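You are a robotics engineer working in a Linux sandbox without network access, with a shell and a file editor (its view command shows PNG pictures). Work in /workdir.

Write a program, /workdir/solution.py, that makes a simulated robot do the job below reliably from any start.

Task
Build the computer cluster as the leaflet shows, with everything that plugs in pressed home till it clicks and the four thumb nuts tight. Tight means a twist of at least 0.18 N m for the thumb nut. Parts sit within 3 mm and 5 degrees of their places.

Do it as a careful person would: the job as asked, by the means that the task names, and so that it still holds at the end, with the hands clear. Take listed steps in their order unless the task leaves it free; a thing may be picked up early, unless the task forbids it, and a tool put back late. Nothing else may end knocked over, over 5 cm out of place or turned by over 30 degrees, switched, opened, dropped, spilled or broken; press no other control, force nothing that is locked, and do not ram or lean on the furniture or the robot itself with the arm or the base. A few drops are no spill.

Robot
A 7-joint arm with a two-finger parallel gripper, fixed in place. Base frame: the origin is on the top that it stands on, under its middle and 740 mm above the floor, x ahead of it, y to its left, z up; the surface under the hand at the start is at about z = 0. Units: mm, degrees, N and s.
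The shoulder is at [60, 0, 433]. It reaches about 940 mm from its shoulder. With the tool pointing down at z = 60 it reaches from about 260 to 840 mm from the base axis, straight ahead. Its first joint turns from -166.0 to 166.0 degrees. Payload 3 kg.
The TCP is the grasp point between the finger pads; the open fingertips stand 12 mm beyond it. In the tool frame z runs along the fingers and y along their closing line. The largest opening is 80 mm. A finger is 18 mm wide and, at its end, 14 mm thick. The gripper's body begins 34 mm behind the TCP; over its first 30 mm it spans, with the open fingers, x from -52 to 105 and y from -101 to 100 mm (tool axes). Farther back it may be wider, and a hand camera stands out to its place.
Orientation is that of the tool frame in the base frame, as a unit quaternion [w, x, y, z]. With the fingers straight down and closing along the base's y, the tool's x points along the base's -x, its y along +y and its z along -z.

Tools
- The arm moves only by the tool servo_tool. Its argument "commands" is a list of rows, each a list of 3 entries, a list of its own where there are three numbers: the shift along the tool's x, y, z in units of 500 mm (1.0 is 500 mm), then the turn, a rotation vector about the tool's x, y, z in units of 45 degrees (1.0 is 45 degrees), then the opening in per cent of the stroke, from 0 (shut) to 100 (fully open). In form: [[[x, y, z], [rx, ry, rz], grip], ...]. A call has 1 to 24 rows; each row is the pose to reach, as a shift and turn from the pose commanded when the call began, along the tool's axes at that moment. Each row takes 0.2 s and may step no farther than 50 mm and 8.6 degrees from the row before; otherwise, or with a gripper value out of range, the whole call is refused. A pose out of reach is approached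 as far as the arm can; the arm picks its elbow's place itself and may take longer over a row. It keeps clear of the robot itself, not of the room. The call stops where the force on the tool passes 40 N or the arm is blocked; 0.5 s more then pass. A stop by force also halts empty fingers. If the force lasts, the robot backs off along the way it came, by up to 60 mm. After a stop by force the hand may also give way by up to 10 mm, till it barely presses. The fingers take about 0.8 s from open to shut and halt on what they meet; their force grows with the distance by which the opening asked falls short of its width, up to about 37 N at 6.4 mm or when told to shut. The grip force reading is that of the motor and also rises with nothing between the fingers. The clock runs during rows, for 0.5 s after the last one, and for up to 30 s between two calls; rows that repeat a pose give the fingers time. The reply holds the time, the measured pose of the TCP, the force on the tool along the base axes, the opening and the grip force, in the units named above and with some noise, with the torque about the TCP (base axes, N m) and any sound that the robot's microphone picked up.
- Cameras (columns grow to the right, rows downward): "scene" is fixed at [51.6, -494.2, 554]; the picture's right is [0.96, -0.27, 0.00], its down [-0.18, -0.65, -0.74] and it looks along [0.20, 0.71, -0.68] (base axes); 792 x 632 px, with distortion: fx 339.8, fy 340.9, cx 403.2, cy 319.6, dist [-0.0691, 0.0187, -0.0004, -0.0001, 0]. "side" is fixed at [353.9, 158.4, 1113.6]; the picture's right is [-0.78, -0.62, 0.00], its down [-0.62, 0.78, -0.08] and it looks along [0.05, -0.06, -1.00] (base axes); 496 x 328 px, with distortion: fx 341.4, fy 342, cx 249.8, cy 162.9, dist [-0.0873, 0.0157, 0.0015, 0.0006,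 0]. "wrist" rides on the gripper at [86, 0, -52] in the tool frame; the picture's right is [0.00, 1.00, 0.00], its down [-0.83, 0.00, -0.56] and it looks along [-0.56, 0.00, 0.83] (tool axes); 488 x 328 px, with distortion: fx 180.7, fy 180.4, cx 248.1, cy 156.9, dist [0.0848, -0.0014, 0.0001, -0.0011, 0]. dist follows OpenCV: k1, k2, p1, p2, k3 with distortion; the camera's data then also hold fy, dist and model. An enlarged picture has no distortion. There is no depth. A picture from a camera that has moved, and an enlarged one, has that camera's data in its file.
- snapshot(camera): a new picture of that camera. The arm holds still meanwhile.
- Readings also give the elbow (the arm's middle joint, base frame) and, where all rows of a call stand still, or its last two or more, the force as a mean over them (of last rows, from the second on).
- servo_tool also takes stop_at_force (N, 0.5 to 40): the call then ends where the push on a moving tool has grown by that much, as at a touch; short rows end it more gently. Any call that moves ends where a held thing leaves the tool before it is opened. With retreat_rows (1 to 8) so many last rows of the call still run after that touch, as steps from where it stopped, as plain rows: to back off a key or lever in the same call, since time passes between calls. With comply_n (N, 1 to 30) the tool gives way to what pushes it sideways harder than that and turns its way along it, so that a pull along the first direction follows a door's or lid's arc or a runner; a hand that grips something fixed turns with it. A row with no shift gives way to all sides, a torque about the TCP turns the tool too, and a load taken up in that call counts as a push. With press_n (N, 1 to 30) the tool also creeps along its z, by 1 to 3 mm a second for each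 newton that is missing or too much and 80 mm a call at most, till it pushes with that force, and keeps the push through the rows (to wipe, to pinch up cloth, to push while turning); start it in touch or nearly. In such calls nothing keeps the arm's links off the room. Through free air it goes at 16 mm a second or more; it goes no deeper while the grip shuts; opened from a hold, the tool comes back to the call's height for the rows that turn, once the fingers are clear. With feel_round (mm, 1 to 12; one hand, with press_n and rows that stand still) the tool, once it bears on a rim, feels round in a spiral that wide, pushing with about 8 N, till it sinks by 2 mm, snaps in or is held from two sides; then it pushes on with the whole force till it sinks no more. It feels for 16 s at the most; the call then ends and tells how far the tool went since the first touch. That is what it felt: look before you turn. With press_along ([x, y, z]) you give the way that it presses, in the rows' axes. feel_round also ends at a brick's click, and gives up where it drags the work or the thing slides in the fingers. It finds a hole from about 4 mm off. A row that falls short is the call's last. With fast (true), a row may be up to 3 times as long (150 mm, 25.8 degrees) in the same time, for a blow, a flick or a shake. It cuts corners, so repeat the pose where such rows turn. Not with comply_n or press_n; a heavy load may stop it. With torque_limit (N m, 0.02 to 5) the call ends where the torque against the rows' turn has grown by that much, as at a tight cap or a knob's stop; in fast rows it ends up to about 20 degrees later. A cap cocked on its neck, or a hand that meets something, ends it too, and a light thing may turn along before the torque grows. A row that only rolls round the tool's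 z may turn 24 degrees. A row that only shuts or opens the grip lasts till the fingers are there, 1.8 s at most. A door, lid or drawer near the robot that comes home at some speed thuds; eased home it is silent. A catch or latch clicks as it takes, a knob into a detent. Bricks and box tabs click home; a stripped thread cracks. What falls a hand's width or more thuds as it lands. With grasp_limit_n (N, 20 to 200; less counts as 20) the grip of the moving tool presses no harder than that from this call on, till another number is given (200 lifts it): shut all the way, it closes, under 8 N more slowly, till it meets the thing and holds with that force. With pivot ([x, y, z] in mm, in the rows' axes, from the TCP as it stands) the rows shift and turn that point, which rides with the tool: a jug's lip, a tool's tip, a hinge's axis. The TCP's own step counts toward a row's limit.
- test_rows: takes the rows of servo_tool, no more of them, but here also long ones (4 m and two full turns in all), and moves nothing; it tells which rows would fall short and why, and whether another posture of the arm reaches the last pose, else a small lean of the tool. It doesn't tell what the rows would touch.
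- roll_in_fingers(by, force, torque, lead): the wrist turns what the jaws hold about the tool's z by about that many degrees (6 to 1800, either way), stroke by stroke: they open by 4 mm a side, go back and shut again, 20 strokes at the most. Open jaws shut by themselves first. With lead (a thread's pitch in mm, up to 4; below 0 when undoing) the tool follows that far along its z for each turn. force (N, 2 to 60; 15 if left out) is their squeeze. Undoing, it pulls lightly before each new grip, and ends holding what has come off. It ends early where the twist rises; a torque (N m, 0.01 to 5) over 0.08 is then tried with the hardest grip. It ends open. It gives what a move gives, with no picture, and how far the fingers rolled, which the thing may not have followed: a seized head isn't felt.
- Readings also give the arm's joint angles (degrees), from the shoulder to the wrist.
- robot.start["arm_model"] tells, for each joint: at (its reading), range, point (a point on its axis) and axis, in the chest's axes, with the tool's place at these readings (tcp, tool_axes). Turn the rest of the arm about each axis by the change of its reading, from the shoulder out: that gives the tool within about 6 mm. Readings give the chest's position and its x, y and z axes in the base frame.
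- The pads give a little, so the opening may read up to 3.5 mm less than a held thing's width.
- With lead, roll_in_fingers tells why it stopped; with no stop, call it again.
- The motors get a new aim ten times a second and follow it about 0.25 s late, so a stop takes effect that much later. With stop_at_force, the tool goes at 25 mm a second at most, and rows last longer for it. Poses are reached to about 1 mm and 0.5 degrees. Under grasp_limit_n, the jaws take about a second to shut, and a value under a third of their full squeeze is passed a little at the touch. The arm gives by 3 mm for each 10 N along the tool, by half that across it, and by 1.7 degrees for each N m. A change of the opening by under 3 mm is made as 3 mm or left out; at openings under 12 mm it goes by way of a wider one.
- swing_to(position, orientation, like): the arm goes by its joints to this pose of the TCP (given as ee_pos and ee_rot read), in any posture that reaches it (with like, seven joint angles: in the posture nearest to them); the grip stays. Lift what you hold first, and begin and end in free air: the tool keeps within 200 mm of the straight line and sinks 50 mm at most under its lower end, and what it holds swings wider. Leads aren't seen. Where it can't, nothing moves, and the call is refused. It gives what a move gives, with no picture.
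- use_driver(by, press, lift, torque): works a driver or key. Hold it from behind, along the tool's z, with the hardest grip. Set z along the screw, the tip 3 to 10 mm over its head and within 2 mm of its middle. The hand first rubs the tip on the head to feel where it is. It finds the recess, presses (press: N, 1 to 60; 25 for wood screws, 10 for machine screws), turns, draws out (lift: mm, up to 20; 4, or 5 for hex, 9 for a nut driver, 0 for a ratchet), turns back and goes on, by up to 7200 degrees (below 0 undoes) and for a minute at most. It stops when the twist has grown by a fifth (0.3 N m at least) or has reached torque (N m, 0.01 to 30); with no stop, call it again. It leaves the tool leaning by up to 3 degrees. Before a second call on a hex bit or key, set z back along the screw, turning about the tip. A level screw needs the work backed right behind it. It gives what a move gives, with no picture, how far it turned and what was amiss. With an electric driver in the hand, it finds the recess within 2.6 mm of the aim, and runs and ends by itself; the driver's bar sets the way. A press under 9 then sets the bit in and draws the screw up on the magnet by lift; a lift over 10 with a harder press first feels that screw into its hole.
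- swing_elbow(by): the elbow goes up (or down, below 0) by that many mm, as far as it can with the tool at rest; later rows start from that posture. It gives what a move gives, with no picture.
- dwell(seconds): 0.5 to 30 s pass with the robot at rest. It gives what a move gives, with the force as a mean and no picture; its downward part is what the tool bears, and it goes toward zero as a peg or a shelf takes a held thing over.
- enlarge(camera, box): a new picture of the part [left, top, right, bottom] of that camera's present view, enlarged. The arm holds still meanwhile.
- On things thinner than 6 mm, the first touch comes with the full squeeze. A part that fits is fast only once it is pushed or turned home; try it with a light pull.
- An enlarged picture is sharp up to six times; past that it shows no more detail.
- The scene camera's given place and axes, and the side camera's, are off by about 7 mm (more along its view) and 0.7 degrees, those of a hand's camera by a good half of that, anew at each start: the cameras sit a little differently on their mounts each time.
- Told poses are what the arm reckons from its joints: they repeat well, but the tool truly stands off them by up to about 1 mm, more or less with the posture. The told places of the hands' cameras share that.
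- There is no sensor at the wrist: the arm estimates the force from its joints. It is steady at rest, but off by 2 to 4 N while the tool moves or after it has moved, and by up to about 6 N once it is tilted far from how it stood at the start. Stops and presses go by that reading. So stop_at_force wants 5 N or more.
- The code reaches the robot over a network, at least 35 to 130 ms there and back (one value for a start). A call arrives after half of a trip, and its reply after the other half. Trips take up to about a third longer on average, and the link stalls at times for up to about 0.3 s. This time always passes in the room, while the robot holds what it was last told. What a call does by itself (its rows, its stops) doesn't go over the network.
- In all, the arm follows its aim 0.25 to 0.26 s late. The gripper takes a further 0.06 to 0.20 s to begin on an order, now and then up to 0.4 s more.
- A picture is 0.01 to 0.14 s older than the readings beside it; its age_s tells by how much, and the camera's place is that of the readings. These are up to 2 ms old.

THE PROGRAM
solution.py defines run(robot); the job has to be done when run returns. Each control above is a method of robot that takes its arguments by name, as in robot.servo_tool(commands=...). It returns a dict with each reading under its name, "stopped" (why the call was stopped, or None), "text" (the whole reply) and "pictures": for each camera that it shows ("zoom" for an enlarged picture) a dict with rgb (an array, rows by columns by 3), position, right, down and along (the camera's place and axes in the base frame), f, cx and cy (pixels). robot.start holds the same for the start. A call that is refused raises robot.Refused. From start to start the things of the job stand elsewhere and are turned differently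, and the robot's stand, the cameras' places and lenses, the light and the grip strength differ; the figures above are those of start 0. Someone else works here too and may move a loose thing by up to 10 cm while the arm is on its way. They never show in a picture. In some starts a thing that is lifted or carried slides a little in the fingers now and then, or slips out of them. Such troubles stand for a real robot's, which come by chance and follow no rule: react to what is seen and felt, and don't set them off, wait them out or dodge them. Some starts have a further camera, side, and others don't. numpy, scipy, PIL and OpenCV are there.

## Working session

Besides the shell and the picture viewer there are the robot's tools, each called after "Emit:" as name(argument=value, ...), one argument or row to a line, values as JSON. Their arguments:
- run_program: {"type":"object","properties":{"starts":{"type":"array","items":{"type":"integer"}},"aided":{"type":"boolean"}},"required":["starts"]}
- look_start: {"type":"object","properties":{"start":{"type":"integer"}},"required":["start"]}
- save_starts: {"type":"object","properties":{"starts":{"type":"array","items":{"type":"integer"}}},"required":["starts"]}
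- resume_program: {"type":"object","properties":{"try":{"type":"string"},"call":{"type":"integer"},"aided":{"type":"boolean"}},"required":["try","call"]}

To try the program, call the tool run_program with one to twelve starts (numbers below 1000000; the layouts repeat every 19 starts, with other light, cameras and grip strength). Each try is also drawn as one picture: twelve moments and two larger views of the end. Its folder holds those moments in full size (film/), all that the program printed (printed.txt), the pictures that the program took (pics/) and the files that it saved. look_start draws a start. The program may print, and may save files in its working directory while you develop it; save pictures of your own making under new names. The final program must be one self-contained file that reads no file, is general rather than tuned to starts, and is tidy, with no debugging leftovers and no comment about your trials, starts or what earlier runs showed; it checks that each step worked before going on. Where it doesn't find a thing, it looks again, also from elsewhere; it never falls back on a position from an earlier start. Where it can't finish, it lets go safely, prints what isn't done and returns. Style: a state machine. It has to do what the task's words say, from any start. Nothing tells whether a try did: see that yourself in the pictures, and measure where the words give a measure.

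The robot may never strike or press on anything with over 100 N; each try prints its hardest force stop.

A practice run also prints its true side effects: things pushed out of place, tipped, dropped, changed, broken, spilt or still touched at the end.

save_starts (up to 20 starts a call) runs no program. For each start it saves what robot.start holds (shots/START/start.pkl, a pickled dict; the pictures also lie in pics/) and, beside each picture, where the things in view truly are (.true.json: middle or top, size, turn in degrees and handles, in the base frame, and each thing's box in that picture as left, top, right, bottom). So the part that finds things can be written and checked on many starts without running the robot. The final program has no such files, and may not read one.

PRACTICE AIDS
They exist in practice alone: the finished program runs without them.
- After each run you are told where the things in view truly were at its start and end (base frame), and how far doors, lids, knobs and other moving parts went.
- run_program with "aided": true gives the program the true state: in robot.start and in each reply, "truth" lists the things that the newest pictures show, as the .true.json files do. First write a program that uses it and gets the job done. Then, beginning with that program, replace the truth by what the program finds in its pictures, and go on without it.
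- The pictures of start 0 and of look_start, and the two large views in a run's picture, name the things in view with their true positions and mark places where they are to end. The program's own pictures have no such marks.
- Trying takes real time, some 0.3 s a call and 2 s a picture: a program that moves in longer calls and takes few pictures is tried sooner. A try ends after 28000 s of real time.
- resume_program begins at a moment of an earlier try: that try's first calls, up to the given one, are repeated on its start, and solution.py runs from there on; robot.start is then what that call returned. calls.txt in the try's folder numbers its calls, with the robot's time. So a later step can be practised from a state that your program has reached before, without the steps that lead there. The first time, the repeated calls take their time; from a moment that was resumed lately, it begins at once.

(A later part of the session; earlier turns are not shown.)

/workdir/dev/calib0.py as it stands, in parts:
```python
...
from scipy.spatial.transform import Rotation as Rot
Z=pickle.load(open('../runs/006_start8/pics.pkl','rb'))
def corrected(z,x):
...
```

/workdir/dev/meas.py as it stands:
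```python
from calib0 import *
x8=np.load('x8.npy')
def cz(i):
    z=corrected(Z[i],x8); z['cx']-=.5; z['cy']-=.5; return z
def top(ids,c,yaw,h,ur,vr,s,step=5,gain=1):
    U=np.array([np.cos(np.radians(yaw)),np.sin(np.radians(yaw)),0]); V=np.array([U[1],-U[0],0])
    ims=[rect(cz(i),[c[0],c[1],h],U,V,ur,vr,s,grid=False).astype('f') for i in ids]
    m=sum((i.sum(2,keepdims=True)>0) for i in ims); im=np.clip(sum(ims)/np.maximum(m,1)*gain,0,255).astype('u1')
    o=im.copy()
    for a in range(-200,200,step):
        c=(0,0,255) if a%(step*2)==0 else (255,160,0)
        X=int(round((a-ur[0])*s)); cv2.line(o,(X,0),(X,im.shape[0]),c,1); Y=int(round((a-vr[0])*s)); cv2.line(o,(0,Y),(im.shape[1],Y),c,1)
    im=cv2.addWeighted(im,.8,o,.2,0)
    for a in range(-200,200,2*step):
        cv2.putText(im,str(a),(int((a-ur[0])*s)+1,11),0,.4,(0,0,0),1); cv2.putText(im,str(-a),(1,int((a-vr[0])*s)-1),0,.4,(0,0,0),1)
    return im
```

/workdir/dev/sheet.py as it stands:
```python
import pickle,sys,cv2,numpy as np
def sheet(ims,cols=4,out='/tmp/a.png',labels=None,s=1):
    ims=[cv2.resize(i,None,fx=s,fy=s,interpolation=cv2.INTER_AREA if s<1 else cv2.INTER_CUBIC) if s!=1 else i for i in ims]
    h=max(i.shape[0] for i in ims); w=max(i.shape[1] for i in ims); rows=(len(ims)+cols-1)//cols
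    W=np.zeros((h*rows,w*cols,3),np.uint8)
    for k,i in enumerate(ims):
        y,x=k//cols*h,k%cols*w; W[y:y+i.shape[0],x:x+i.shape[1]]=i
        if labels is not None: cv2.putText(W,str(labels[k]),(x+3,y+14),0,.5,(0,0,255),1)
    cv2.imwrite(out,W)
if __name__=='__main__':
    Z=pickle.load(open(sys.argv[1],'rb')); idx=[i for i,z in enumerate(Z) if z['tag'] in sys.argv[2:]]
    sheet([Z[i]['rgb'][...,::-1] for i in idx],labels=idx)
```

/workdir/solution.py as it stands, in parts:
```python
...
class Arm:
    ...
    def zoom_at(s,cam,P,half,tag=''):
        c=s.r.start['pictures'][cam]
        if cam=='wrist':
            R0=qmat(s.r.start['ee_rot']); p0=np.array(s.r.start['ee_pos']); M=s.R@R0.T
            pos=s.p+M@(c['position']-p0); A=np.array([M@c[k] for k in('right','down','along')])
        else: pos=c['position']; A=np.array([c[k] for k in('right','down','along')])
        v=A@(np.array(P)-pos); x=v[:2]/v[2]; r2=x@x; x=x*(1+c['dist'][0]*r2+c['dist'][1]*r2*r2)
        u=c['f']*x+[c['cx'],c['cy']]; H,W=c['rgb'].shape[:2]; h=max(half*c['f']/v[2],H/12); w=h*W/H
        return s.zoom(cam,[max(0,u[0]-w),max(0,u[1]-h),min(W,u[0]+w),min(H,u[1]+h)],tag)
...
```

View /tmp/a.png

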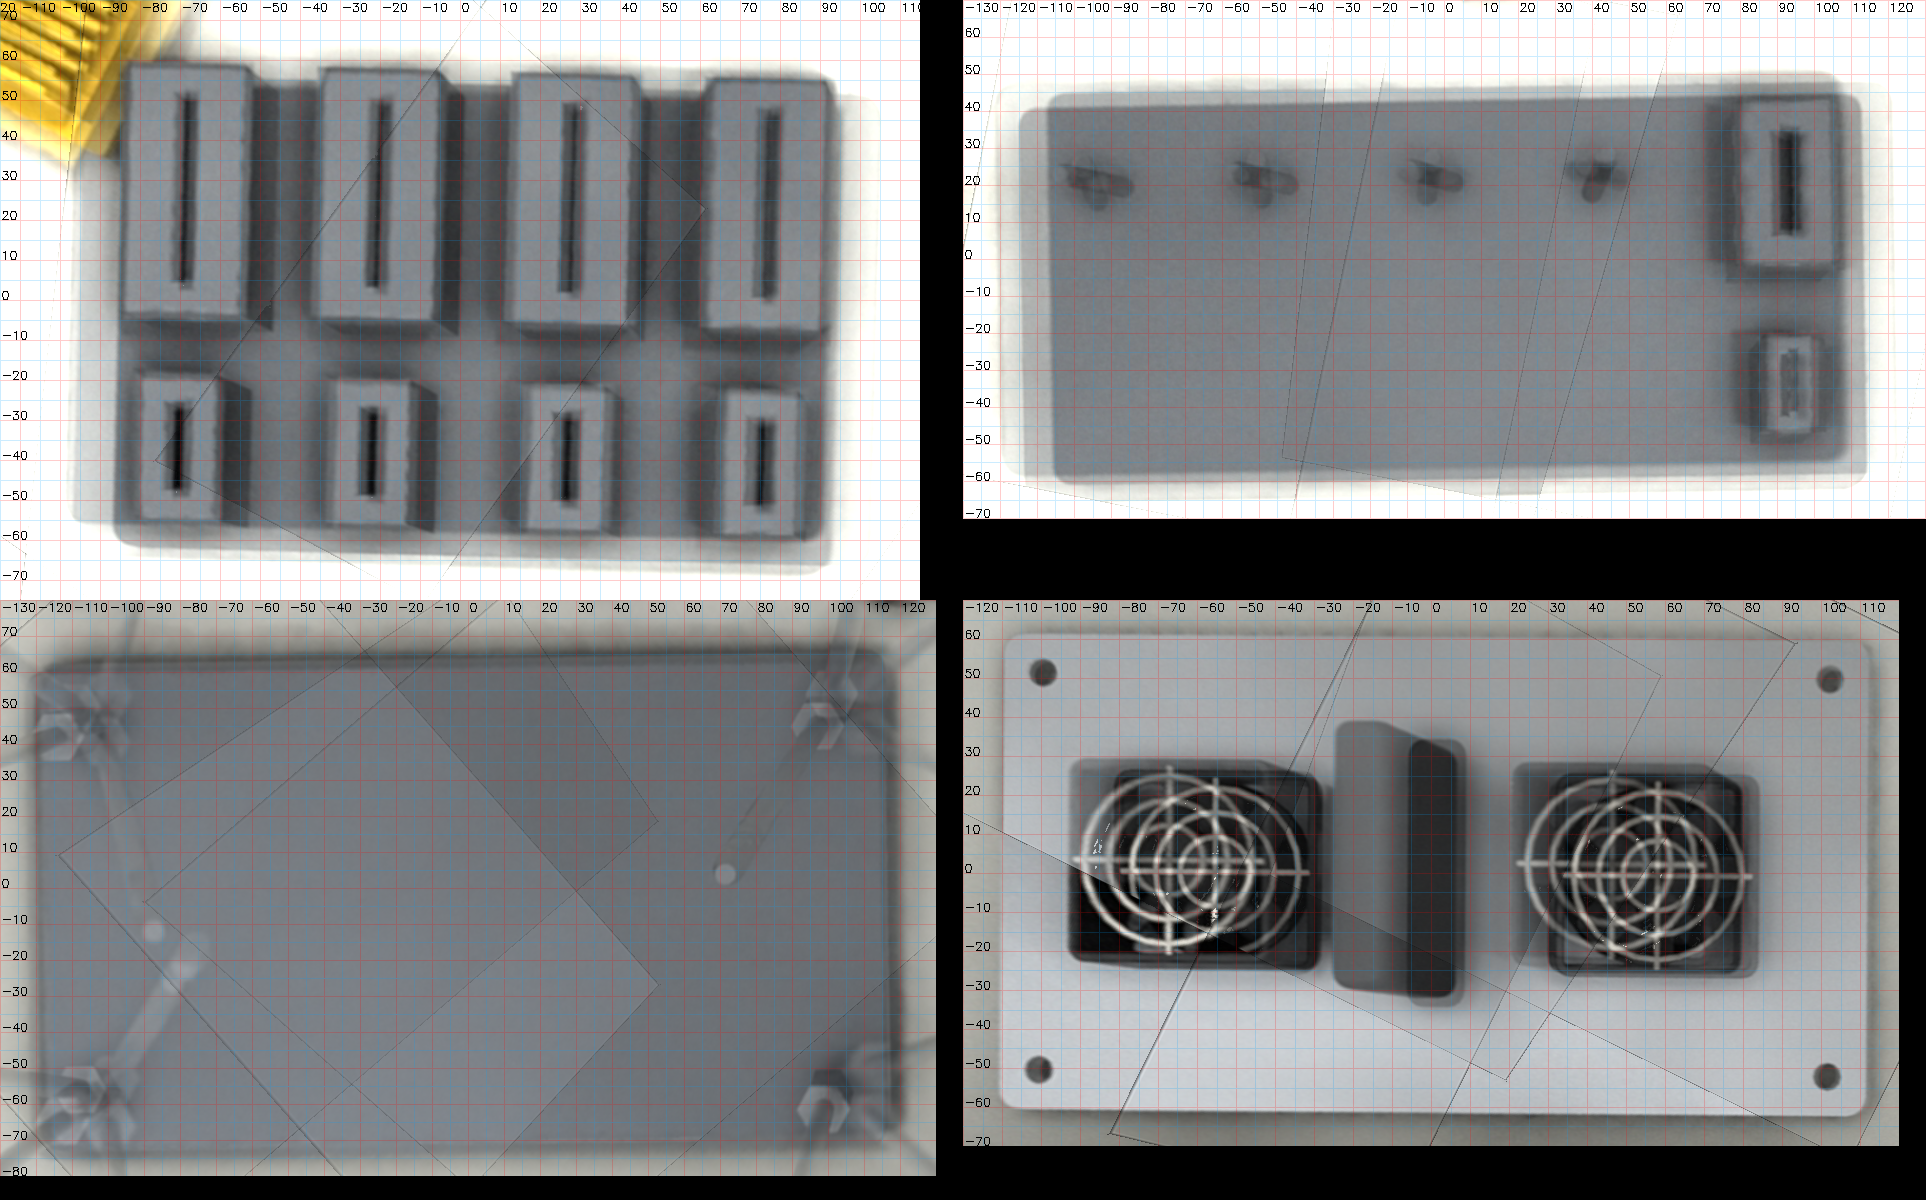

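```bash
cd /workdir/dev; python3 -c "
from meas import *
from sheet import sheet
ims=[top([36,37,38,39],[536,-38],-17,h,(-35,35),(-35,35),7,step=5) for h in (2,16)]
ims+=[top([18,19,20,21],[323,181],87,h,(-28,28),(-28,28),8.75,step=5) for h in (6.5,10)]
ims+=[top([73,74,75,76],[137,-472],85,h,(-14,14),(-14,14),17.5,step=2) for h in (4,6)]
ims+=[top([72],[320,-394],-120,20,(-28,28),(-28,28),8.75)]
ims+=[top([48,49,50,51],[478,-84],0,16,(-28,28),(-28,28),8.75)]
sheet(ims,4)
"
```

```text
(no output)
```

View /tmp/a.png

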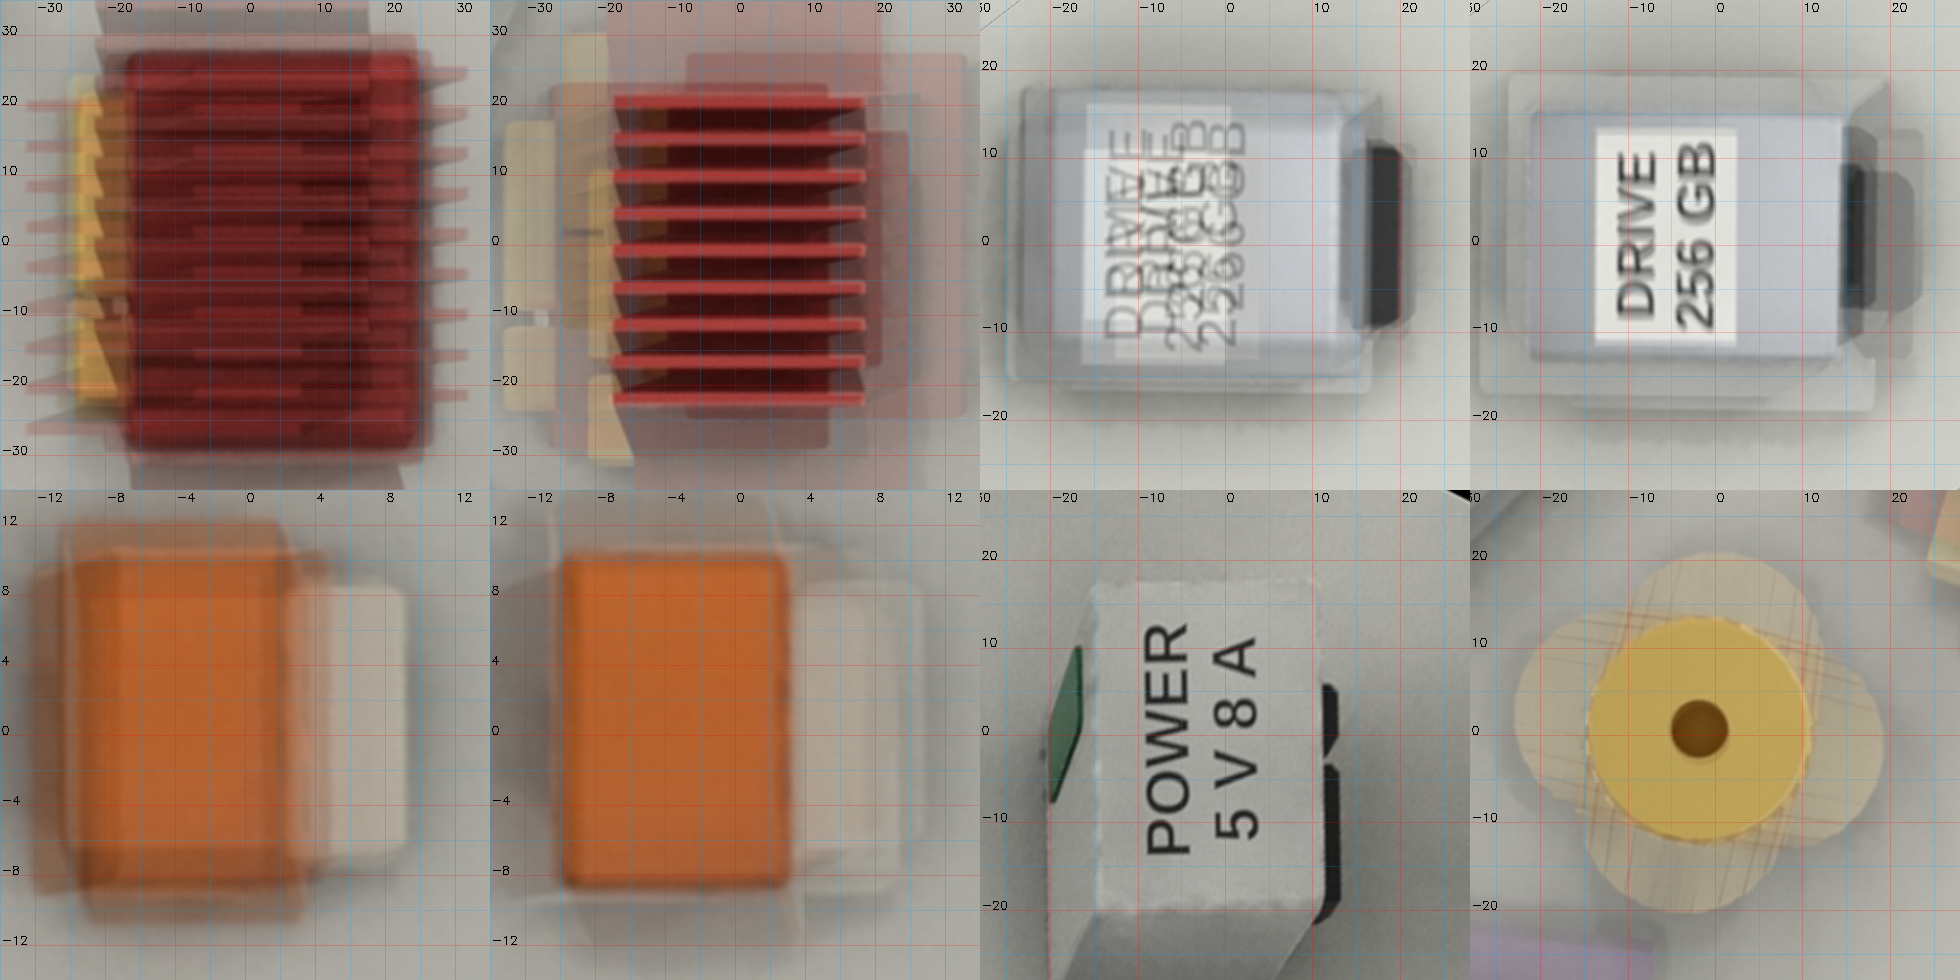

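```bash
cd /workdir
cd dev; cat > p0_base.py <<'E'
"""Builds the computer cluster of the leaflet with one arm and its wrist camera.

Every thing on the table has a model made of boxes and cylinders. The models are fitted to the
wrist camera's pictures, and grips and paths are planned among them. Plug-in parts that lie flat
are first stood up in their tray's holder and then taken again from above.
Units are mm, degrees and N; a pose is a 4 x 4 matrix.
"""
import itertools
from functools import cached_property

import cv2
import numpy as np
from scipy.spatial.transform import Rotation

cv2.setNumThreads(1)
EX, EY, EZ = AXES = np.eye(3)


# ----------------------------------------------------------------------------- poses

def unit(v):
    v = np.asarray(v, float)
    return v / np.maximum(np.linalg.norm(v, axis=-1, keepdims=True), 1e-9)


def pose(place=(0, 0, 0), axes=AXES):
    out = np.eye(4)
    out[:3, :3], out[:3, 3] = axes, place
    return out


def shift(x=0.0, y=0.0, z=0.0):
    return pose((x, y, z))


def turn(axis, degrees):
    return pose(axes=Rotation.from_rotvec(unit(axis) * np.radians(degrees)).as_matrix())


def flat(x, y, z, yaw):
    return shift(x, y, z) @ turn(EZ, yaw)


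def inverse(t):
    return pose(-t[:3, :3].T @ t[:3, 3], t[:3, :3].T)


def carry(t, points):
    return np.asarray(points) @ t[:3, :3].T + t[:3, 3]


def moved(t, by):
    """The pose t, shifted along the base's axes."""
    return pose(t[:3, 3] + by, t[:3, :3])


def twist(t):
    """Shift and rotation vector of a pose."""
    return np.r_[t[:3, 3], Rotation.from_matrix(t[:3, :3]).as_rotvec(degrees=True)]


def untwist(v):
    return pose(v[:3], Rotation.from_rotvec(v[3:], degrees=True).as_matrix())


def apart(a, b):
    """Distance and angle between two poses."""
    v = twist(inverse(a) @ b)
    return np.linalg.norm(v[:3]), np.linalg.norm(v[3:])


def heading(v):
    return np.degrees(np.arctan2(v[1], v[0]))


def angle(a, b):
    return np.degrees(np.arccos(np.clip(np.dot(unit(a), unit(b)), -1, 1)))


def spread(lo, hi, step):
    """The middles of equal cells, no longer than step, from lo to hi."""
    n = max(1, int(np.ceil((hi - lo) / step)))
    return lo + (np.arange(n) + 0.5) * (hi - lo) / n


def lattice(*ranges):
    return np.stack(np.meshgrid(*ranges, indexing="ij"), -1).reshape(-1, len(ranges))


E
cat > p1_models.py <<'E'
# ----------------------------------------------------------------------------- models

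class Solid:
    """A box, or an upright cylinder within that box. One without thickness is a mark on a face."""

    def __init__(self, x, y, z, colour=None, round=False, hard=True, edges=True, corner=1.0):
        lo, hi = np.array([r if np.ndim(r) else (r, r) for r in (x, y, z)], float).T
        self.lo, self.hi, self.middle, self.half = lo, hi, (lo + hi) / 2, (hi - lo) / 2
        self.mark = self.half.min() == 0
        self.colour, self.round, self.corner, self.edges = colour, round, corner, edges
        self.hard = hard and not self.mark

    def edge_samples(self, step):
        """Rows of point, tangent, the normals of both faces, and a cylinder's radius for its outline."""
        rows = []
        if self.round:
            radius = self.half[0]
            for a in spread(0, 2 * np.pi, min(step / radius, 0.6)):
                out = np.array([np.cos(a), np.sin(a), 0])
                for end in ([1] if self.mark else [-1, 1]):
                    point = self.middle + radius * out + end * self.half[2] * EZ
                    rows.append(np.r_[point, np.cross(EZ, out), end * EZ, EZ if self.mark else out, 0])
            if not self.mark:
                for z, side in lattice(spread(self.lo[2] + 1, self.hi[2] - 1, step), [-radius, radius]):
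                    rows.append(np.r_[self.middle[:2], z, EZ, 0 * EZ, 0 * EZ, side])
            return rows
        for k in range(3):
            if self.half[k] < self.corner + 0.7:
                continue
            i, j = (k + 1) % 3, (k + 2) % 3
            for a, b in itertools.product(*([-1, 1] if self.half[n] else [1] for n in (i, j))):
                normals = (a * AXES[i], b * AXES[j])
                if self.mark:
                    normals = (AXES[np.argmin(self.half)],) * 2
                for s in spread(self.corner - self.half[k], self.half[k] - self.corner, step):
                    point = self.middle + a * self.half[i] * AXES[i] + b * self.half[j] * AXES[j] + s * AXES[k]
                    rows.append(np.r_[point, AXES[k], normals[0], normals[1], 0])
        return rows

    def skin_samples(self, step, rim=False):
        """Rows of point and normal all over the surface; with rim, out to the very edges."""
        def ticks(k, step=step):
            if rim:
                return np.linspace(self.lo[k], self.hi[k], int(np.ceil(2 * self.half[k] / step)) + 1)
            return spread(self.lo[k], self.hi[k], min(step, max(self.half[k], 2.5)))

        faces = []
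        for k, side in itertools.product(range(3), (-1, 1)):
            if (self.mark and (self.half[k] or side < 0)) or (self.round and k < 2):
                continue
            points = lattice(*([self.middle[k] + side * self.half[k]] if n == k else ticks(n) for n in range(3)))
            if self.round:
                points = points[np.linalg.norm((points - self.middle)[:, :2], axis=1) < self.half[0]]
            faces.append(np.c_[points, np.tile(side * AXES[k], (len(points), 1))])
        if self.round and not self.mark:
            a, z = lattice(spread(0, 2 * np.pi, min(step / self.half[0], 0.8)), ticks(2)).T
            out = np.c_[np.cos(a), np.sin(a), 0 * a]
            faces.append(np.c_[self.middle[:2] + self.half[0] * out[:, :2], z, out])
        return np.vstack(faces)


def about(middle, size):
    return middle - size / 2, middle + size / 2


def cylinder(x, y, diameter, z, colour=None, **more):
    return Solid(about(x, diameter), about(y, diameter), z, colour, round=True, **more)


def slotted(x, y, block, slot, z, colour, inside=None):
    """A socket or a tray's holder: a block with the mouth of a slot on its top."""
    return [Solid(about(x, block[0]), about(y, block[1]), z, colour),
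            Solid(about(x, slot[0]), about(y, slot[1]), z[1], inside)]


class Model:
    """The shape and the colours of one kind of thing."""

    def __init__(self, solids, step):
        self.solids, self.step = solids, step
        hard = [s for s in solids if s.hard]
        self.middles, self.halves = np.array([s.middle for s in hard]), np.array([s.half for s in hard])
        self.rounds = np.array([s.round for s in hard])
        self.lo, self.hi = (self.middles - self.halves).min(0), (self.middles + self.halves).max(0)
        self.middle, self.radius = (self.lo + self.hi) / 2, np.linalg.norm(self.hi - self.lo) / 2
        self.corners = lattice(*zip(self.lo, self.hi))

    def distance(self, points):
        """Signed distance of points, given in the model's frame, from its surface."""
        d = np.abs(points[..., None, :] - self.middles)
        d[..., self.rounds, :2] = np.linalg.norm(d[..., self.rounds, :2], axis=-1, keepdims=True) * [1, 0]
        d -= self.halves
        return (np.linalg.norm(np.maximum(d, 0), axis=-1) + np.minimum(d.max(-1), 0)).min(-1)

    def hides(self, points, eye):
        """Which points lie behind the model as seen from eye; all in the model's frame."""
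        ray = eye - points
        slope = 1 / np.where(np.abs(ray) < 1e-6, 1e-6, ray)[:, None]
        start = points[:, None] - self.middles
        a, b = (-self.halves - start) * slope, (self.halves - start) * slope
        near, far = np.minimum(a, b).max(-1), np.maximum(a, b).min(-1)
        if self.rounds.any():
            s, r = start[:, self.rounds, :2], ray[:, None, :2]
            rr = (r * r).sum(-1) + 1e-9
            mid = -(s * r).sum(-1) / rr
            room = mid ** 2 - ((s * s).sum(-1) - self.halves[self.rounds, 0] ** 2) / rr
            half = np.sqrt(np.abs(room)) * np.sign(room)
            near[:, self.rounds] = np.maximum(near[:, self.rounds], mid - half)
            far[:, self.rounds] = np.minimum(far[:, self.rounds], mid + half)
        return ((np.maximum(near, 0) < far) & (near < 1)).any(1)

    @cached_property
    def edges(self):
        rows = np.array([row for s in self.solids if s.edges for row in s.edge_samples(self.step)])
        return rows[(rows[:, 12] != 0) | (self.distance(rows[:, :3] + 0.1 * (rows[:, 6:9] + rows[:, 9:12])) > 0)]

    def edges_from(self, eye):
        """Points and tangents of the edges, which of them an eye sees, and the points lifted off the surface."""
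        points, tangents, one, two, radius = np.split(self.edges, [3, 6, 9, 12], axis=1)
        sight = unit(eye - points)
        side = unit(np.cross(tangents, sight)) * radius
        points = points + side
        lifted = points + 0.1 * (one + two + unit(side))
        facing = (np.maximum((one * sight).sum(1), (two * sight).sum(1)) > 0.12) | (radius[:, 0] != 0)
        facing &= np.abs((tangents * sight).sum(1)) < 0.97
        facing[facing] = ~self.hides(lifted[facing], eye)
        return points, tangents, facing, lifted

    @cached_property
    def skin(self):
        """Points, normals and colours on the faces that show a known colour."""
        rows, colours = [], []
        for k, solid in enumerate(self.solids):
            if solid.colour:
                own = solid.skin_samples(self.step * 1.6)
                own = own[self.distance(own[:, :3] + 0.1 * own[:, 3:]) > 0]
                for mark in self.solids[k + 1:]:
                    if mark.mark:
                        own = own[(np.abs(own[:, :3] - mark.middle) > mark.half + 0.5).any(1)]
                rows.append(own)
                colours += [solid.colour] * len(own)
        rows = np.vstack(rows)
        return rows[:, :3], rows[:, 3:], np.array(colours)

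    def skin_from(self, eye):
        points, normals, _ = self.skin
        facing = (normals * unit(eye - points)).sum(1) > 0.25
        facing[facing] = ~self.hides((points + 0.1 * normals)[facing], eye)
        return facing

    @cached_property
    def shell(self):
        """Points all over the surface, for clearances."""
        points = np.vstack([s.skin_samples(min(max(2.5, s.half.max() / 12), 12), rim=True)[:, :3]
                            for s in self.solids if s.hard])
        return points[self.distance(points) > -0.3].astype(np.float32)


CARD_COLOURS = ("red", "yellow", "blue", "purple")
STUDS = lattice([-101.0, 101.0], [-51.0, 51.0])
BOARD_SEAT, STUD_TOP, SOCKET_TOP, HOLDER_TOP, SPACER_LENGTH = 14.0, 92.0, 12.0, 12.0, 60.0
CARD_SOCKETS = {colour: (-71.0 + 40 * k, 21.5) for k, colour in enumerate(CARD_COLOURS)}
DRIVE_SOCKETS = [(x, -36.5) for x, _ in CARD_SOCKETS.values()]
POWER_SOCKET, FUSE_SOCKET = (83.5, 13.0), (83.5, -27.0)
CARD_HOLDERS = [(x, 30.0) for x in (-72.0, -24.0, 24.0, 72.0)]
DRIVE_HOLDERS = [(x, -33.0) for x, _ in CARD_HOLDERS]
POWER_HOLDER, FUSE_HOLDER = (99.0, 26.0), (99.0, -28.0)
PEGS = [(x, 28.0) for x in (-91.0, -46.0, -1.0, 44.0)]


def card_model(colour):
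    """Like all plug-in parts it stands along z with its tab below z = 0. Its fins face +x."""
    fins = [Solid(14.8, about(y, 1.6), (0, 36), colour) for y in np.linspace(-21.2, 21.2, 9)]
    return Model([Solid((1.2, 14.8), (-22, 22), (0, 36), colour), Solid((-1.2, 1.2), (-28, 28), (0, 42), colour),
                  Solid((-1.2, 1.2), (-22, 8.8), (-7, 0), "brass"), Solid((-1.2, 1.2), (11.2, 22), (-7, 0), "brass"),
                  fins[2], fins[4], fins[6]], 5)


def board_model():
    top = (2, SOCKET_TOP)
    solids = [Solid((-111, 111), (-61, 61), (0, 2), "green", corner=5)]
    solids += [cylinder(x, y, 7, 2) for x, y in STUDS]
    for colour, (x, y) in CARD_SOCKETS.items():
        solids += slotted(x, y, (13, 54), (4.5, 46.5), top, colour)
    for x, y in DRIVE_SOCKETS:
        solids += slotted(x, y, (11, 30), (5.5, 22.5), top, "black")
    solids += slotted(*POWER_SOCKET, (14, 36), (5.5, 28.5), top, "pale")
    return Model(solids + slotted(*FUSE_SOCKET, (10, 24), (4.5, 18), top, "orange"), 8)


def card_tray_model():
    solids = [Solid((-97, 97), (-60, 60), (0, 4), "dark", corner=6)]
    for card, drive in zip(CARD_HOLDERS, DRIVE_HOLDERS):
        solids += slotted(*card, (29, 62), (4.5, 47), (4, HOLDER_TOP), "dark")
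        solids += slotted(*drive, (19, 36), (5.5, 23), (4, HOLDER_TOP), "dark")
    return Model(solids, 8)


def power_tray_model():
    solids = [Solid((-117, 117), (-54, 54), (0, 4), "dark", corner=6)]
    solids += slotted(*POWER_HOLDER, (25, 44), (6, 28.5), (4, HOLDER_TOP), "dark")
    solids += slotted(*FUSE_HOLDER, (13, 25), (4.5, 18), (4, HOLDER_TOP), "dark")
    return Model(solids + [cylinder(x, y, 5, (4, 18)) for x, y in PEGS], 6)


def base_model():
    solids = [Solid((-118, 118), (-68, 68), (0, 6), "steel", corner=8)]
    for x, y in STUDS:
        solids += [cylinder(x, y, 13, (6, BOARD_SEAT), edges=False), cylinder(x, y, 5.6, (BOARD_SEAT, STUD_TOP))]
    return Model(solids, 8)


def deck_model():
    solids = [Solid((-7, 7), (-32, 32), (3, 23), "black", corner=4), Solid((-111, 111), (-61, 61), (0, 3), "pale", corner=6)]
    solids += [Solid(about(x, 50), (-25, 25), (3, 13), "grille", corner=4) for x in (-55, 55)]
    return Model(solids + [cylinder(x, y, 7, 3) for x, y in STUDS], 8)


MODELS = {
    **{colour: card_model(colour) for colour in CARD_COLOURS},
    "drive": Model([Solid((-5, 5), (-15, 15), (0, 36), "pale"), Solid((-1.7, 1.7), (-10, 10), (-6, 0), "black"),
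                    Solid(5, (-12.5, 12.5), (12.5, 28.5)), Solid(5, (-10, 10), (15, 26), "print", edges=False)], 3.5),
    "power": Model([Solid((-10, 10), (-19, 19), (0, 26), "pale"), Solid((-1.7, 1.7), (-13, 3.8), (-6, 0), "black"),
                    Solid((-1.7, 1.7), (6.2, 13), (-6, 0), "black"), Solid((-5, 5), (4, 14), 26, "green"),
                    Solid(10, (-12, 12), (7, 19), "print", edges=False)], 3.5),
    "fuse": Model([Solid((-3, 3), (-9.5, 9.5), (0, 13), "orange"), Solid((-1, 1), (-7.8, 7.8), (-6, 0), "pale")], 2),
    "spacer": Model([cylinder(0, 0, 15, (-30, 30), "black")], 4),
    "nut": Model([cylinder(0, 0, 26, (-8, 8), "brass"), cylinder(0, 0, 6.4, 8)], 4),
    "board": board_model(), "deck": deck_model(), "base": base_model(),
    "card tray": card_tray_model(), "power tray": power_tray_model(),
}


E
cat > p2_vision.py <<'E'
# ----------------------------------------------------------------------------- pictures

class View:
    """An enlarged picture of the wrist camera, with the hand as it stood."""

    def __init__(self, picture, mount, tool, opening):
        self.rgb, self.f = picture["rgb"], picture["f"]
        self.centre = np.array([picture["cx"], picture["cy"]]) - 0.5
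        self.size = np.array(self.rgb.shape[1::-1])
        axes = np.array([picture[k] for k in ("right", "down", "along")]).T
        self.told = pose(picture["position"], Rotation.from_matrix(axes).as_matrix())
        self.tool, self.opening = tool, opening
        self.aim(mount)

    def aim(self, mount):
        """Takes account of how the camera truly sits on its mount."""
        self.camera = self.told @ mount
        self.eye, self.axes = self.camera[:3, 3], self.camera[:3, :3]

    def project(self, points):
        c = (points - self.eye) @ self.axes
        return c[..., :2] / np.maximum(c[..., 2:], 1) * self.f + self.centre

    def inside(self, pixels, margin=2):
        return ((pixels >= margin) & (pixels <= self.size - 1 - margin)).all(-1)

    def ground(self, pixels, z):
        """Where the rays through these pixels meet the level z."""
        ray = np.insert((pixels - self.centre) / self.f, 2, 1, axis=-1) @ self.axes.T
        return self.eye + ray * ((z - self.eye[2]) / np.minimum(ray[..., 2:], -1e-3))

    def scale(self, point):
        """Pixels to the mm at a point."""
        return self.f / max((point - self.eye) @ self.axes[:, 2], 20)

    @cached_property
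    def tone(self):
        return cv2.GaussianBlur(np.log(self.rgb.astype(np.float32) + 40), (0, 0), 0.7)


def sample(image, pixels):
    pixels = pixels.astype(np.float32)
    return cv2.remap(image, pixels, None, cv2.INTER_LINEAR, borderMode=cv2.BORDER_REPLICATE)


class Edges:
    """A model's edges in one view, each with the steps in tone that cross its normal."""

    def __init__(self, model, at, view, reach, covers):
        points, tangents, seen, lifted = model.edges_from(carry(inverse(at), view.eye))
        points, lifted = carry(at, points), carry(at, lifted)
        seen &= view.inside(view.project(points), 3)
        for cover, place in covers:
            back = inverse(place)
            seen[seen] = ~cover.hides(carry(back, lifted[seen]), carry(back, view.eye))
        self.view, self.index, self.count = view, np.flatnonzero(seen), int(seen.sum())
        self.local = carry(inverse(at), points[seen])
        if not self.count:
            return
        self.pixels = view.project(points[seen])
        along = unit(view.project(points[seen] + tangents[seen] @ at[:3, :3].T) - self.pixels)
        self.normals = along[:, ::-1] * [-1, 1]
        span = int(np.ceil(reach)) + 2
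        line = self.pixels[:, None] + np.arange(-span, span + 1)[:, None] * self.normals[:, None]
        profile = sum(sample(view.tone, line + s * along[:, None]) for s in (-2, 0, 2)) / 3
        step = np.linalg.norm(profile[:, 2:] - profile[:, :-2], axis=2) / 2
        before, here, after = step[:, :-2], step[:, 1:-1], step[:, 2:]
        bend = np.minimum(before - 2 * here + after, -1e-6)
        self.offsets = np.arange(2 - span, span - 1) + np.clip((before - after) / (2 * bend), -0.5, 0.5)
        self.strength = np.where((here >= before) & (here > after), here ** 2 / (here ** 2 + 0.02 ** 2), 0)
        self.strength *= (here / step.max(1, keepdims=True).clip(1e-6)) ** 0.3

    def misses(self, at, width):
        """For each point the way to the likeliest step (pixels), and how much that step counts."""
        now = ((self.view.project(carry(at, self.local)) - self.pixels) * self.normals).sum(1)
        way = self.offsets - now[:, None]
        worth = self.strength * np.exp(-0.5 * (way / width) ** 2)
        best = np.arange(self.count), worth.argmax(1)
        return way[best], worth[best]

    def slopes(self, at, frame):
        """How the points move along their normals with a small twist in the given frame."""
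        view, points = self.view, carry(at, self.local)
        c = (points - view.eye) @ view.axes
        push = np.c_[self.normals, -(self.normals * c[:, :2]).sum(1) / c[:, 2]] * (view.f / c[:, 2:])
        push = push @ view.axes.T @ frame[:3, :3]
        return np.c_[push, np.cross(carry(inverse(frame), points), push) * np.radians(1)]


FREE = (30, 30, 30, 30, 30, 30)
LEVEL = (30, 30, 0.02, 0.01, 0.01, 30)


def fit(model, at, views, doubt=FREE, reach=3.0, covers=lambda view: (), frame=None):
    """Moves a model till its edges lie on the pictures' edges.

    doubt holds how far the pose may be off along and about the axes of frame (the model's own if not given),
    reach how many mm the edges are looked for. Gives the pose and the share of the edges that were met.
    """
    hinge = shift(*model.middle) if frame is None else inverse(at) @ frame
    start, stiffness, support = at @ hinge, 1 / np.square(doubt), 0.0
    for part in (1.0, 0.45, 0.2):
        widths = [max(reach * part * view.scale(at[:3, 3]), 1.6) / 2 for view in views]
        found = [(Edges(model, at, view, 2.5 * width, covers(view)), width) for view, width in zip(views, widths)]
        found = [(edges, width) for edges, width in found if edges.count > 3]
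        if not found:
            return at, 0.0
        for _ in range(4):
            normal, pull = np.diag(stiffness), -stiffness * twist(inverse(start) @ at @ hinge)
            for edges, width in found:
                way, worth = edges.misses(at, width)
                slopes = edges.slopes(at, at @ hinge)
                weighted = slopes.T * (worth / width ** 2 * min(1, 40 / edges.count))
                normal, pull = normal + weighted @ slopes, pull + weighted @ way
            at = at @ hinge @ untwist(np.linalg.solve(normal, pull)) @ inverse(hinge)
        support = np.concatenate([edges.misses(at, 1.0)[1] for edges, _ in found]).mean()
    return at, float(support)


E
cat > devlib.py <<'E'
import glob,pickle,os,sys
HERE=os.path.dirname(os.path.abspath(__file__))
for f in sorted(glob.glob(HERE+'/p[0-9]_*.py')): exec(compile(open(f).read(),f,'exec'))
from sheet import sheet
np.set_printoptions(precision=2,suppress=True,linewidth=160)
def draw(view,items,s=2,gain=1):
    im=cv2.resize(np.clip(view.rgb[...,::-1]*float(gain),0,255).astype('u1'),None,fx=s,fy=s,interpolation=cv2.INTER_CUBIC)
    for model,at in items:
        p,t,seen,_=model.edges_from(carry(inverse(at),view.eye)); h=model.step*.3
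        a=(view.project(carry(at,(p-t*h)[seen]))+.5)*s-.5; b=(view.project(carry(at,(p+t*h)[seen]))+.5)*s-.5
        for u,v in zip(a,b):
            if abs(u).max()<5000 and abs(v).max()<5000: cv2.line(im,tuple((u*16).astype(int)),tuple((v*16).astype(int)),(255,255,0),1,cv2.LINE_AA,4)
    return im
E
cat > shape.py <<'E'
from devlib import *
Z=pickle.load(open('../runs/006_start8/pics.pkl','rb')); x8=np.load('x8.npy'); mount=untwist(np.r_[x8[:3],np.degrees(x8[3:])])
V=lambda ids:[View(Z[i],mount,None,80) for i in ids]
def lying(kind,x,y,yaw,sign=1):
    m=MODELS[kind]; R=flat(0,0,0,yaw)@pose(axes=np.array([[0,0,1],[0,-1,0],[1,0,0]]).T)
    return shift(x,y,-m.lo[0])@R@shift(0,0,-m.middle[2])
def faces(model,at,views,rounds=(1.5,1,.6),doubt=(30,30,.02,.01,.01,30),reach=3):
    at,sup=fit(model,at,views,doubt=doubt,reach=reach)
    for w in rounds:
        own=np.array([k for k,s in enumerate(model.solids) if s.edges for row in s.edge_samples(model.step)])
        rows=np.array([row for s in model.solids if s.edges for row in s.edge_samples(model.step)])
        own=own[(rows[:, 12] != 0) | (model.distance(rows[:, :3] + 0.1 * (rows[:, 6:9] + rows[:, 9:12])) > 0)]
        n=6*len(model.solids); d=np.zeros(n); E=[Edges(model,at,v,3*w*v.scale(at[:3,3]),()) for v in views]; E=[e for e in E if e.count>3]
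        Js=[]
        for e in E:
            push=e.slopes(at,at)[:,:3]; J=np.zeros((e.count,n))
            for r,i in enumerate(e.index):
                s=model.solids[own[i]]; rel=(e.local[r]-s.middle)
                for k in range(3):
                    if s.half[k]==0: J[r,own[i]*6+k]=push[r,k]
                    else: u=np.clip(rel[k]/s.half[k],-1,1); J[r,own[i]*6+k]=push[r,k]*(1-u)/2; J[r,own[i]*6+3+k]=push[r,k]*(1+u)/2
            Js.append(J)
        for it in range(8):
            N=np.eye(n)*1.; b=-d.copy()
            for e,J in zip(E,Js):
                wd=max(.7,w*e.view.scale(at[:3,3])*(1 if it<4 else .5)); way=e.offsets-(J@d)[:,None]; wo=e.strength*np.exp(-.5*(way/wd)**2); k=np.arange(e.count),wo.argmax(1)
                N+=(J.T*wo[k])@J; b+=(J.T*wo[k])@way[k]
            d+=np.linalg.solve(N,b)
        info=np.diag(N).reshape(-1,6); new=[]
        for s,dd in zip(model.solids,d.reshape(-1,6)):
            lo=s.lo+dd[:3]; hi=np.where(s.half==0,lo,s.hi+dd[3:]); 
            if s.round: r=(hi-lo)[:2].mean()/2; c=(hi+lo)/2; lo[:2]=c[:2]-r; hi[:2]=c[:2]+r
            new.append(Solid(*zip(lo,hi),s.colour,round=s.round,hard=s.hard,edges=s.edges,corner=s.corner))
        model=Model(new,model.step)
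    print('support',round(sup,2),'pose',at[:3,3],heading(at[:3,0]).round(2))
    for s,i in zip(model.solids,info):
        if s.edges: print('  ','mark' if s.mark else s.colour,'mid',s.middle[:2],'size',2*s.half[:2],'x',s.lo[0].round(2),s.hi[0].round(2),'z',s.lo[2].round(2),s.hi[2].round(2))
    return model,at
if __name__=='__main__':
  ims=[]
  for kind,at,ids in [('board',flat(521,258,0,-116),[2,3,6,7,10,11,12,14]),('card tray',flat(680,95,0,-136)@flat(0,-3,0,-1.3),[54,55,57,58,59,60]),('power tray',flat(260,-310,0,-136)@flat(-5,-6,0,1),[63,64,66,67,69,70,71]),
     ('base',flat(378,-27,0,-136)@flat(-4,-5,0,1),[24,25,27,28,30,31,32,33]),('deck',flat(147,-206,0,-131.5),[79,80,82,83,85,86])]:
    print(kind); m,at=faces(MODELS[kind],at,V(ids)); ims+=[draw(v,[(m,at)],1,1.3) for v in V(ids[2:6])]
  sheet(ims)
E
time python3 shape.py
```

```text
board
support 0.65 pose [520.62 258.28  -0.01] -116.19
   green mid [ 0.89 -0.24] size [222.53 122.39] x -110.38 112.15 z 0.91 1.3
   mark mid [-100.12  -51.21] size [7.13 7.13] x -103.69 -96.56 z 1.82 1.82
   mark mid [-100.1    50.96] size [5.85 5.85] x -103.02 -97.17 z 0.67 0.67
   mark mid [101.93 -51.37] size [6.28 6.28] x 98.78 105.07 z 0.95 0.95
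   mark mid [101.97  50.54] size [6.34 6.34] x 98.8 105.14 z 0.98 0.98
   red mid [-71.23  21.77] size [13.25 53.97] x -77.86 -64.61 z 1.88 11.39
   mark mid [-71.46  21.65] size [ 3.97 46.86] x -73.45 -69.48 z 11.62 11.62
   yellow mid [-31.15  21.74] size [13.29 54.12] x -37.79 -24.51 z 1.64 11.51
   mark mid [-31.77  21.07] size [ 3.68 45.71] x -33.61 -29.93 z 11.1 11.1
   blue mid [ 8.84 21.74] size [13.22 53.97] x 2.23 15.44 z 1.72 11.42
   mark mid [ 8.25 21.09] size [ 3.64 45.74] x 6.43 10.07 z 10.96 10.96
   purple mid [48.97 21.64] size [13.18 54.26] x 42.38 55.57 z 1.9 11.54
   mark mid [48.58 21.66] size [ 3.79 47.01] x 46.69 50.47 z 11.75 11.75
   black mid [-71.23 -36.38] size [10.88 29.78] x -76.67 -65.79 z 1.77 11.35
   mark mid [-71.15 -36.2 ] size [ 5.36 22.46] x -73.83 -68.47 z 12.06 12.06
   black mid [-31.22 -36.34] size [10.85 29.54] x -36.64 -25.8 z 1.51 11.28
   mark mid [-31.14 -36.19] size [ 5.43 22.35] x -33.86 -28.43 z 12.07 12.07
   black mid [  9.04 -36.39] size [10.74 29.89] x 3.67 14.41 z 1.91 11.63
   mark mid [  8.88 -36.23] size [ 5.23 22.48] x 6.26 11.49 z 12.08 12.08
   black mid [ 49.   -36.36] size [10.75 29.86] x 43.63 54.38 z 1.8 11.57
   mark mid [ 48.95 -36.25] size [ 5.14 22.55] x 46.38 51.51 z 12.16 12.16
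   pale mid [84.06 13.65] size [14.24 36.4 ] x 76.94 91.18 z 2.06 11.71
   mark mid [83.55 13.24] size [ 5.58 27.38] x 80.76 86.33 z 11.46 11.46
   orange mid [ 84.   -26.47] size [10.21 24.16] x 78.9 89.11 z 1.91 11.69
   mark mid [ 83.5  -26.18] size [ 3.51 17.68] x 81.74 85.25 z 12.08 12.08
card tray
support 0.37 pose [675.71  96.     0.  ] -137.55
   dark mid [0.9  2.54] size [196.74 122.03] x -97.47 99.27 z 2.22 3.1
   dark mid [-71.41  28.46] size [30.18 62.22] x -86.5 -56.32 z 4.26 13.63
   mark mid [-71.49  28.62] size [ 3.11 46.82] x -73.05 -69.93 z 13.72 13.72
   dark mid [-71.38 -35.45] size [20.14 36.11] x -81.45 -61.31 z 4.12 13.65
   mark mid [-71.42 -35.54] size [ 4.24 21.56] x -73.54 -69.3 z 13.78 13.78
   dark mid [-23.41  28.87] size [30.18 62.49] x -38.5 -8.32 z 4.21 13.56
   mark mid [-23.4  28.7] size [ 2.98 46.71] x -24.89 -21.91 z 13.77 13.77
   dark mid [-23.27 -35.39] size [20.14 35.99] x -33.34 -13.2 z 4.19 13.8
   mark mid [-23.25 -35.44] size [ 4.17 21.67] x -25.33 -21.16 z 13.83 13.83
   dark mid [24.63 28.81] size [30.27 61.94] x 9.5 39.77 z 3.96 13.62
   mark mid [24.73 28.91] size [ 3.18 46.94] x 23.14 26.32 z 13.88 13.88
   dark mid [ 24.89 -35.36] size [20.18 36.12] x 14.8 34.98 z 3.96 13.76
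   mark mid [ 24.93 -35.36] size [ 4.07 21.73] x 22.9 26.97 z 13.97 13.97
   dark mid [72.86 28.87] size [30.04 61.91] x 57.84 87.88 z 3.75 13.71
   mark mid [72.92 29.08] size [ 3.12 46.81] x 71.37 74.48 z 14.11 14.11
   dark mid [ 73.03 -35.26] size [19.88 36.06] x 63.09 82.97 z 3.84 14.01
   mark mid [ 71.71 -33.89] size [ 4.49 22.17] x 69.47 73.96 z 10.91 10.91
power tray
support 0.35 pose [ 260.17 -303.23    0.  ] -135.43
   dark mid [ 0.9  -0.47] size [228.13 110.4 ] x -113.16 114.97 z 2.47 3.11
   dark mid [97.22 24.03] size [25.99 44.01] x 84.23 110.22 z 4.29 13.97
   mark mid [97.22 23.99] size [ 5.4  27.78] x 94.52 99.92 z 14.16 14.16
   dark mid [ 97.6  -29.96] size [13.84 25.93] x 90.68 104.52 z 4.16 13.89
   mark mid [ 98.63 -26.97] size [ 2.29 19.51] x 97.49 99.78 z 11.8 11.8
   None mid [-90.8   26.68] size [5.35 5.35] x -93.47 -88.12 z 4.45 17.25
   None mid [-44.73  27.32] size [5.65 5.65] x -47.56 -41.91 z 4.52 17.35
   None mid [ 1.1  27.13] size [5.13 5.13] x -1.47 3.66 z 4.38 17.23
   None mid [44.19 27.6 ] size [0.31 0.31] x 44.04 44.34 z 4.79 17.04
base
support 0.43 pose [376.41 -22.64  -0.  ] -135.19
   steel mid [-0.06 -1.01] size [236.9  137.96] x -118.51 118.39 z -2.7 5.45
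   None mid [-100.63  -51.06] size [5.01 5.01] x -103.14 -98.13 z 14.0 90.07
   None mid [-100.57   51.52] size [5.35 5.35] x -103.24 -97.9 z 14.0 92.85
   None mid [102.07 -50.7 ] size [5.53 5.53] x 99.3 104.83 z 14.0 92.91
   None mid [102.47  51.52] size [4.68 4.68] x 100.13 104.8 z 14.0 89.64
deck
support 0.67 pose [ 146.05 -206.36    0.  ] -131.51
   black mid [-0.06 -0.37] size [13.55 63.32] x -6.83 6.72 z 3.0 23.4
   pale mid [ 0.12 -0.05] size [221.68 121.71] x -110.72 110.96 z 3.23 3.33
   grille mid [-54.24  -0.62] size [49.07 51.16] x -78.78 -29.71 z 3.0 14.49
   grille mid [54.47  0.07] size [50.44 50.31] x 29.25 79.7 z 3.0 12.23
   mark mid [-101.03  -50.8 ] size [6.48 6.48] x -104.27 -97.8 z 3.08 3.08
   mark mid [-100.46   50.77] size [6.36 6.36] x -103.64 -97.28 z 3.68 3.68
   mark mid [100.97 -50.86] size [6.66 6.66] x 97.64 104.3 z 3.35 3.35
   mark mid [100.69  50.9 ] size [6.15 6.15] x 97.61 103.76 z 2.88 2.88
real	0m3.168s
user	0m3.760s
sys	0m0.212s
```

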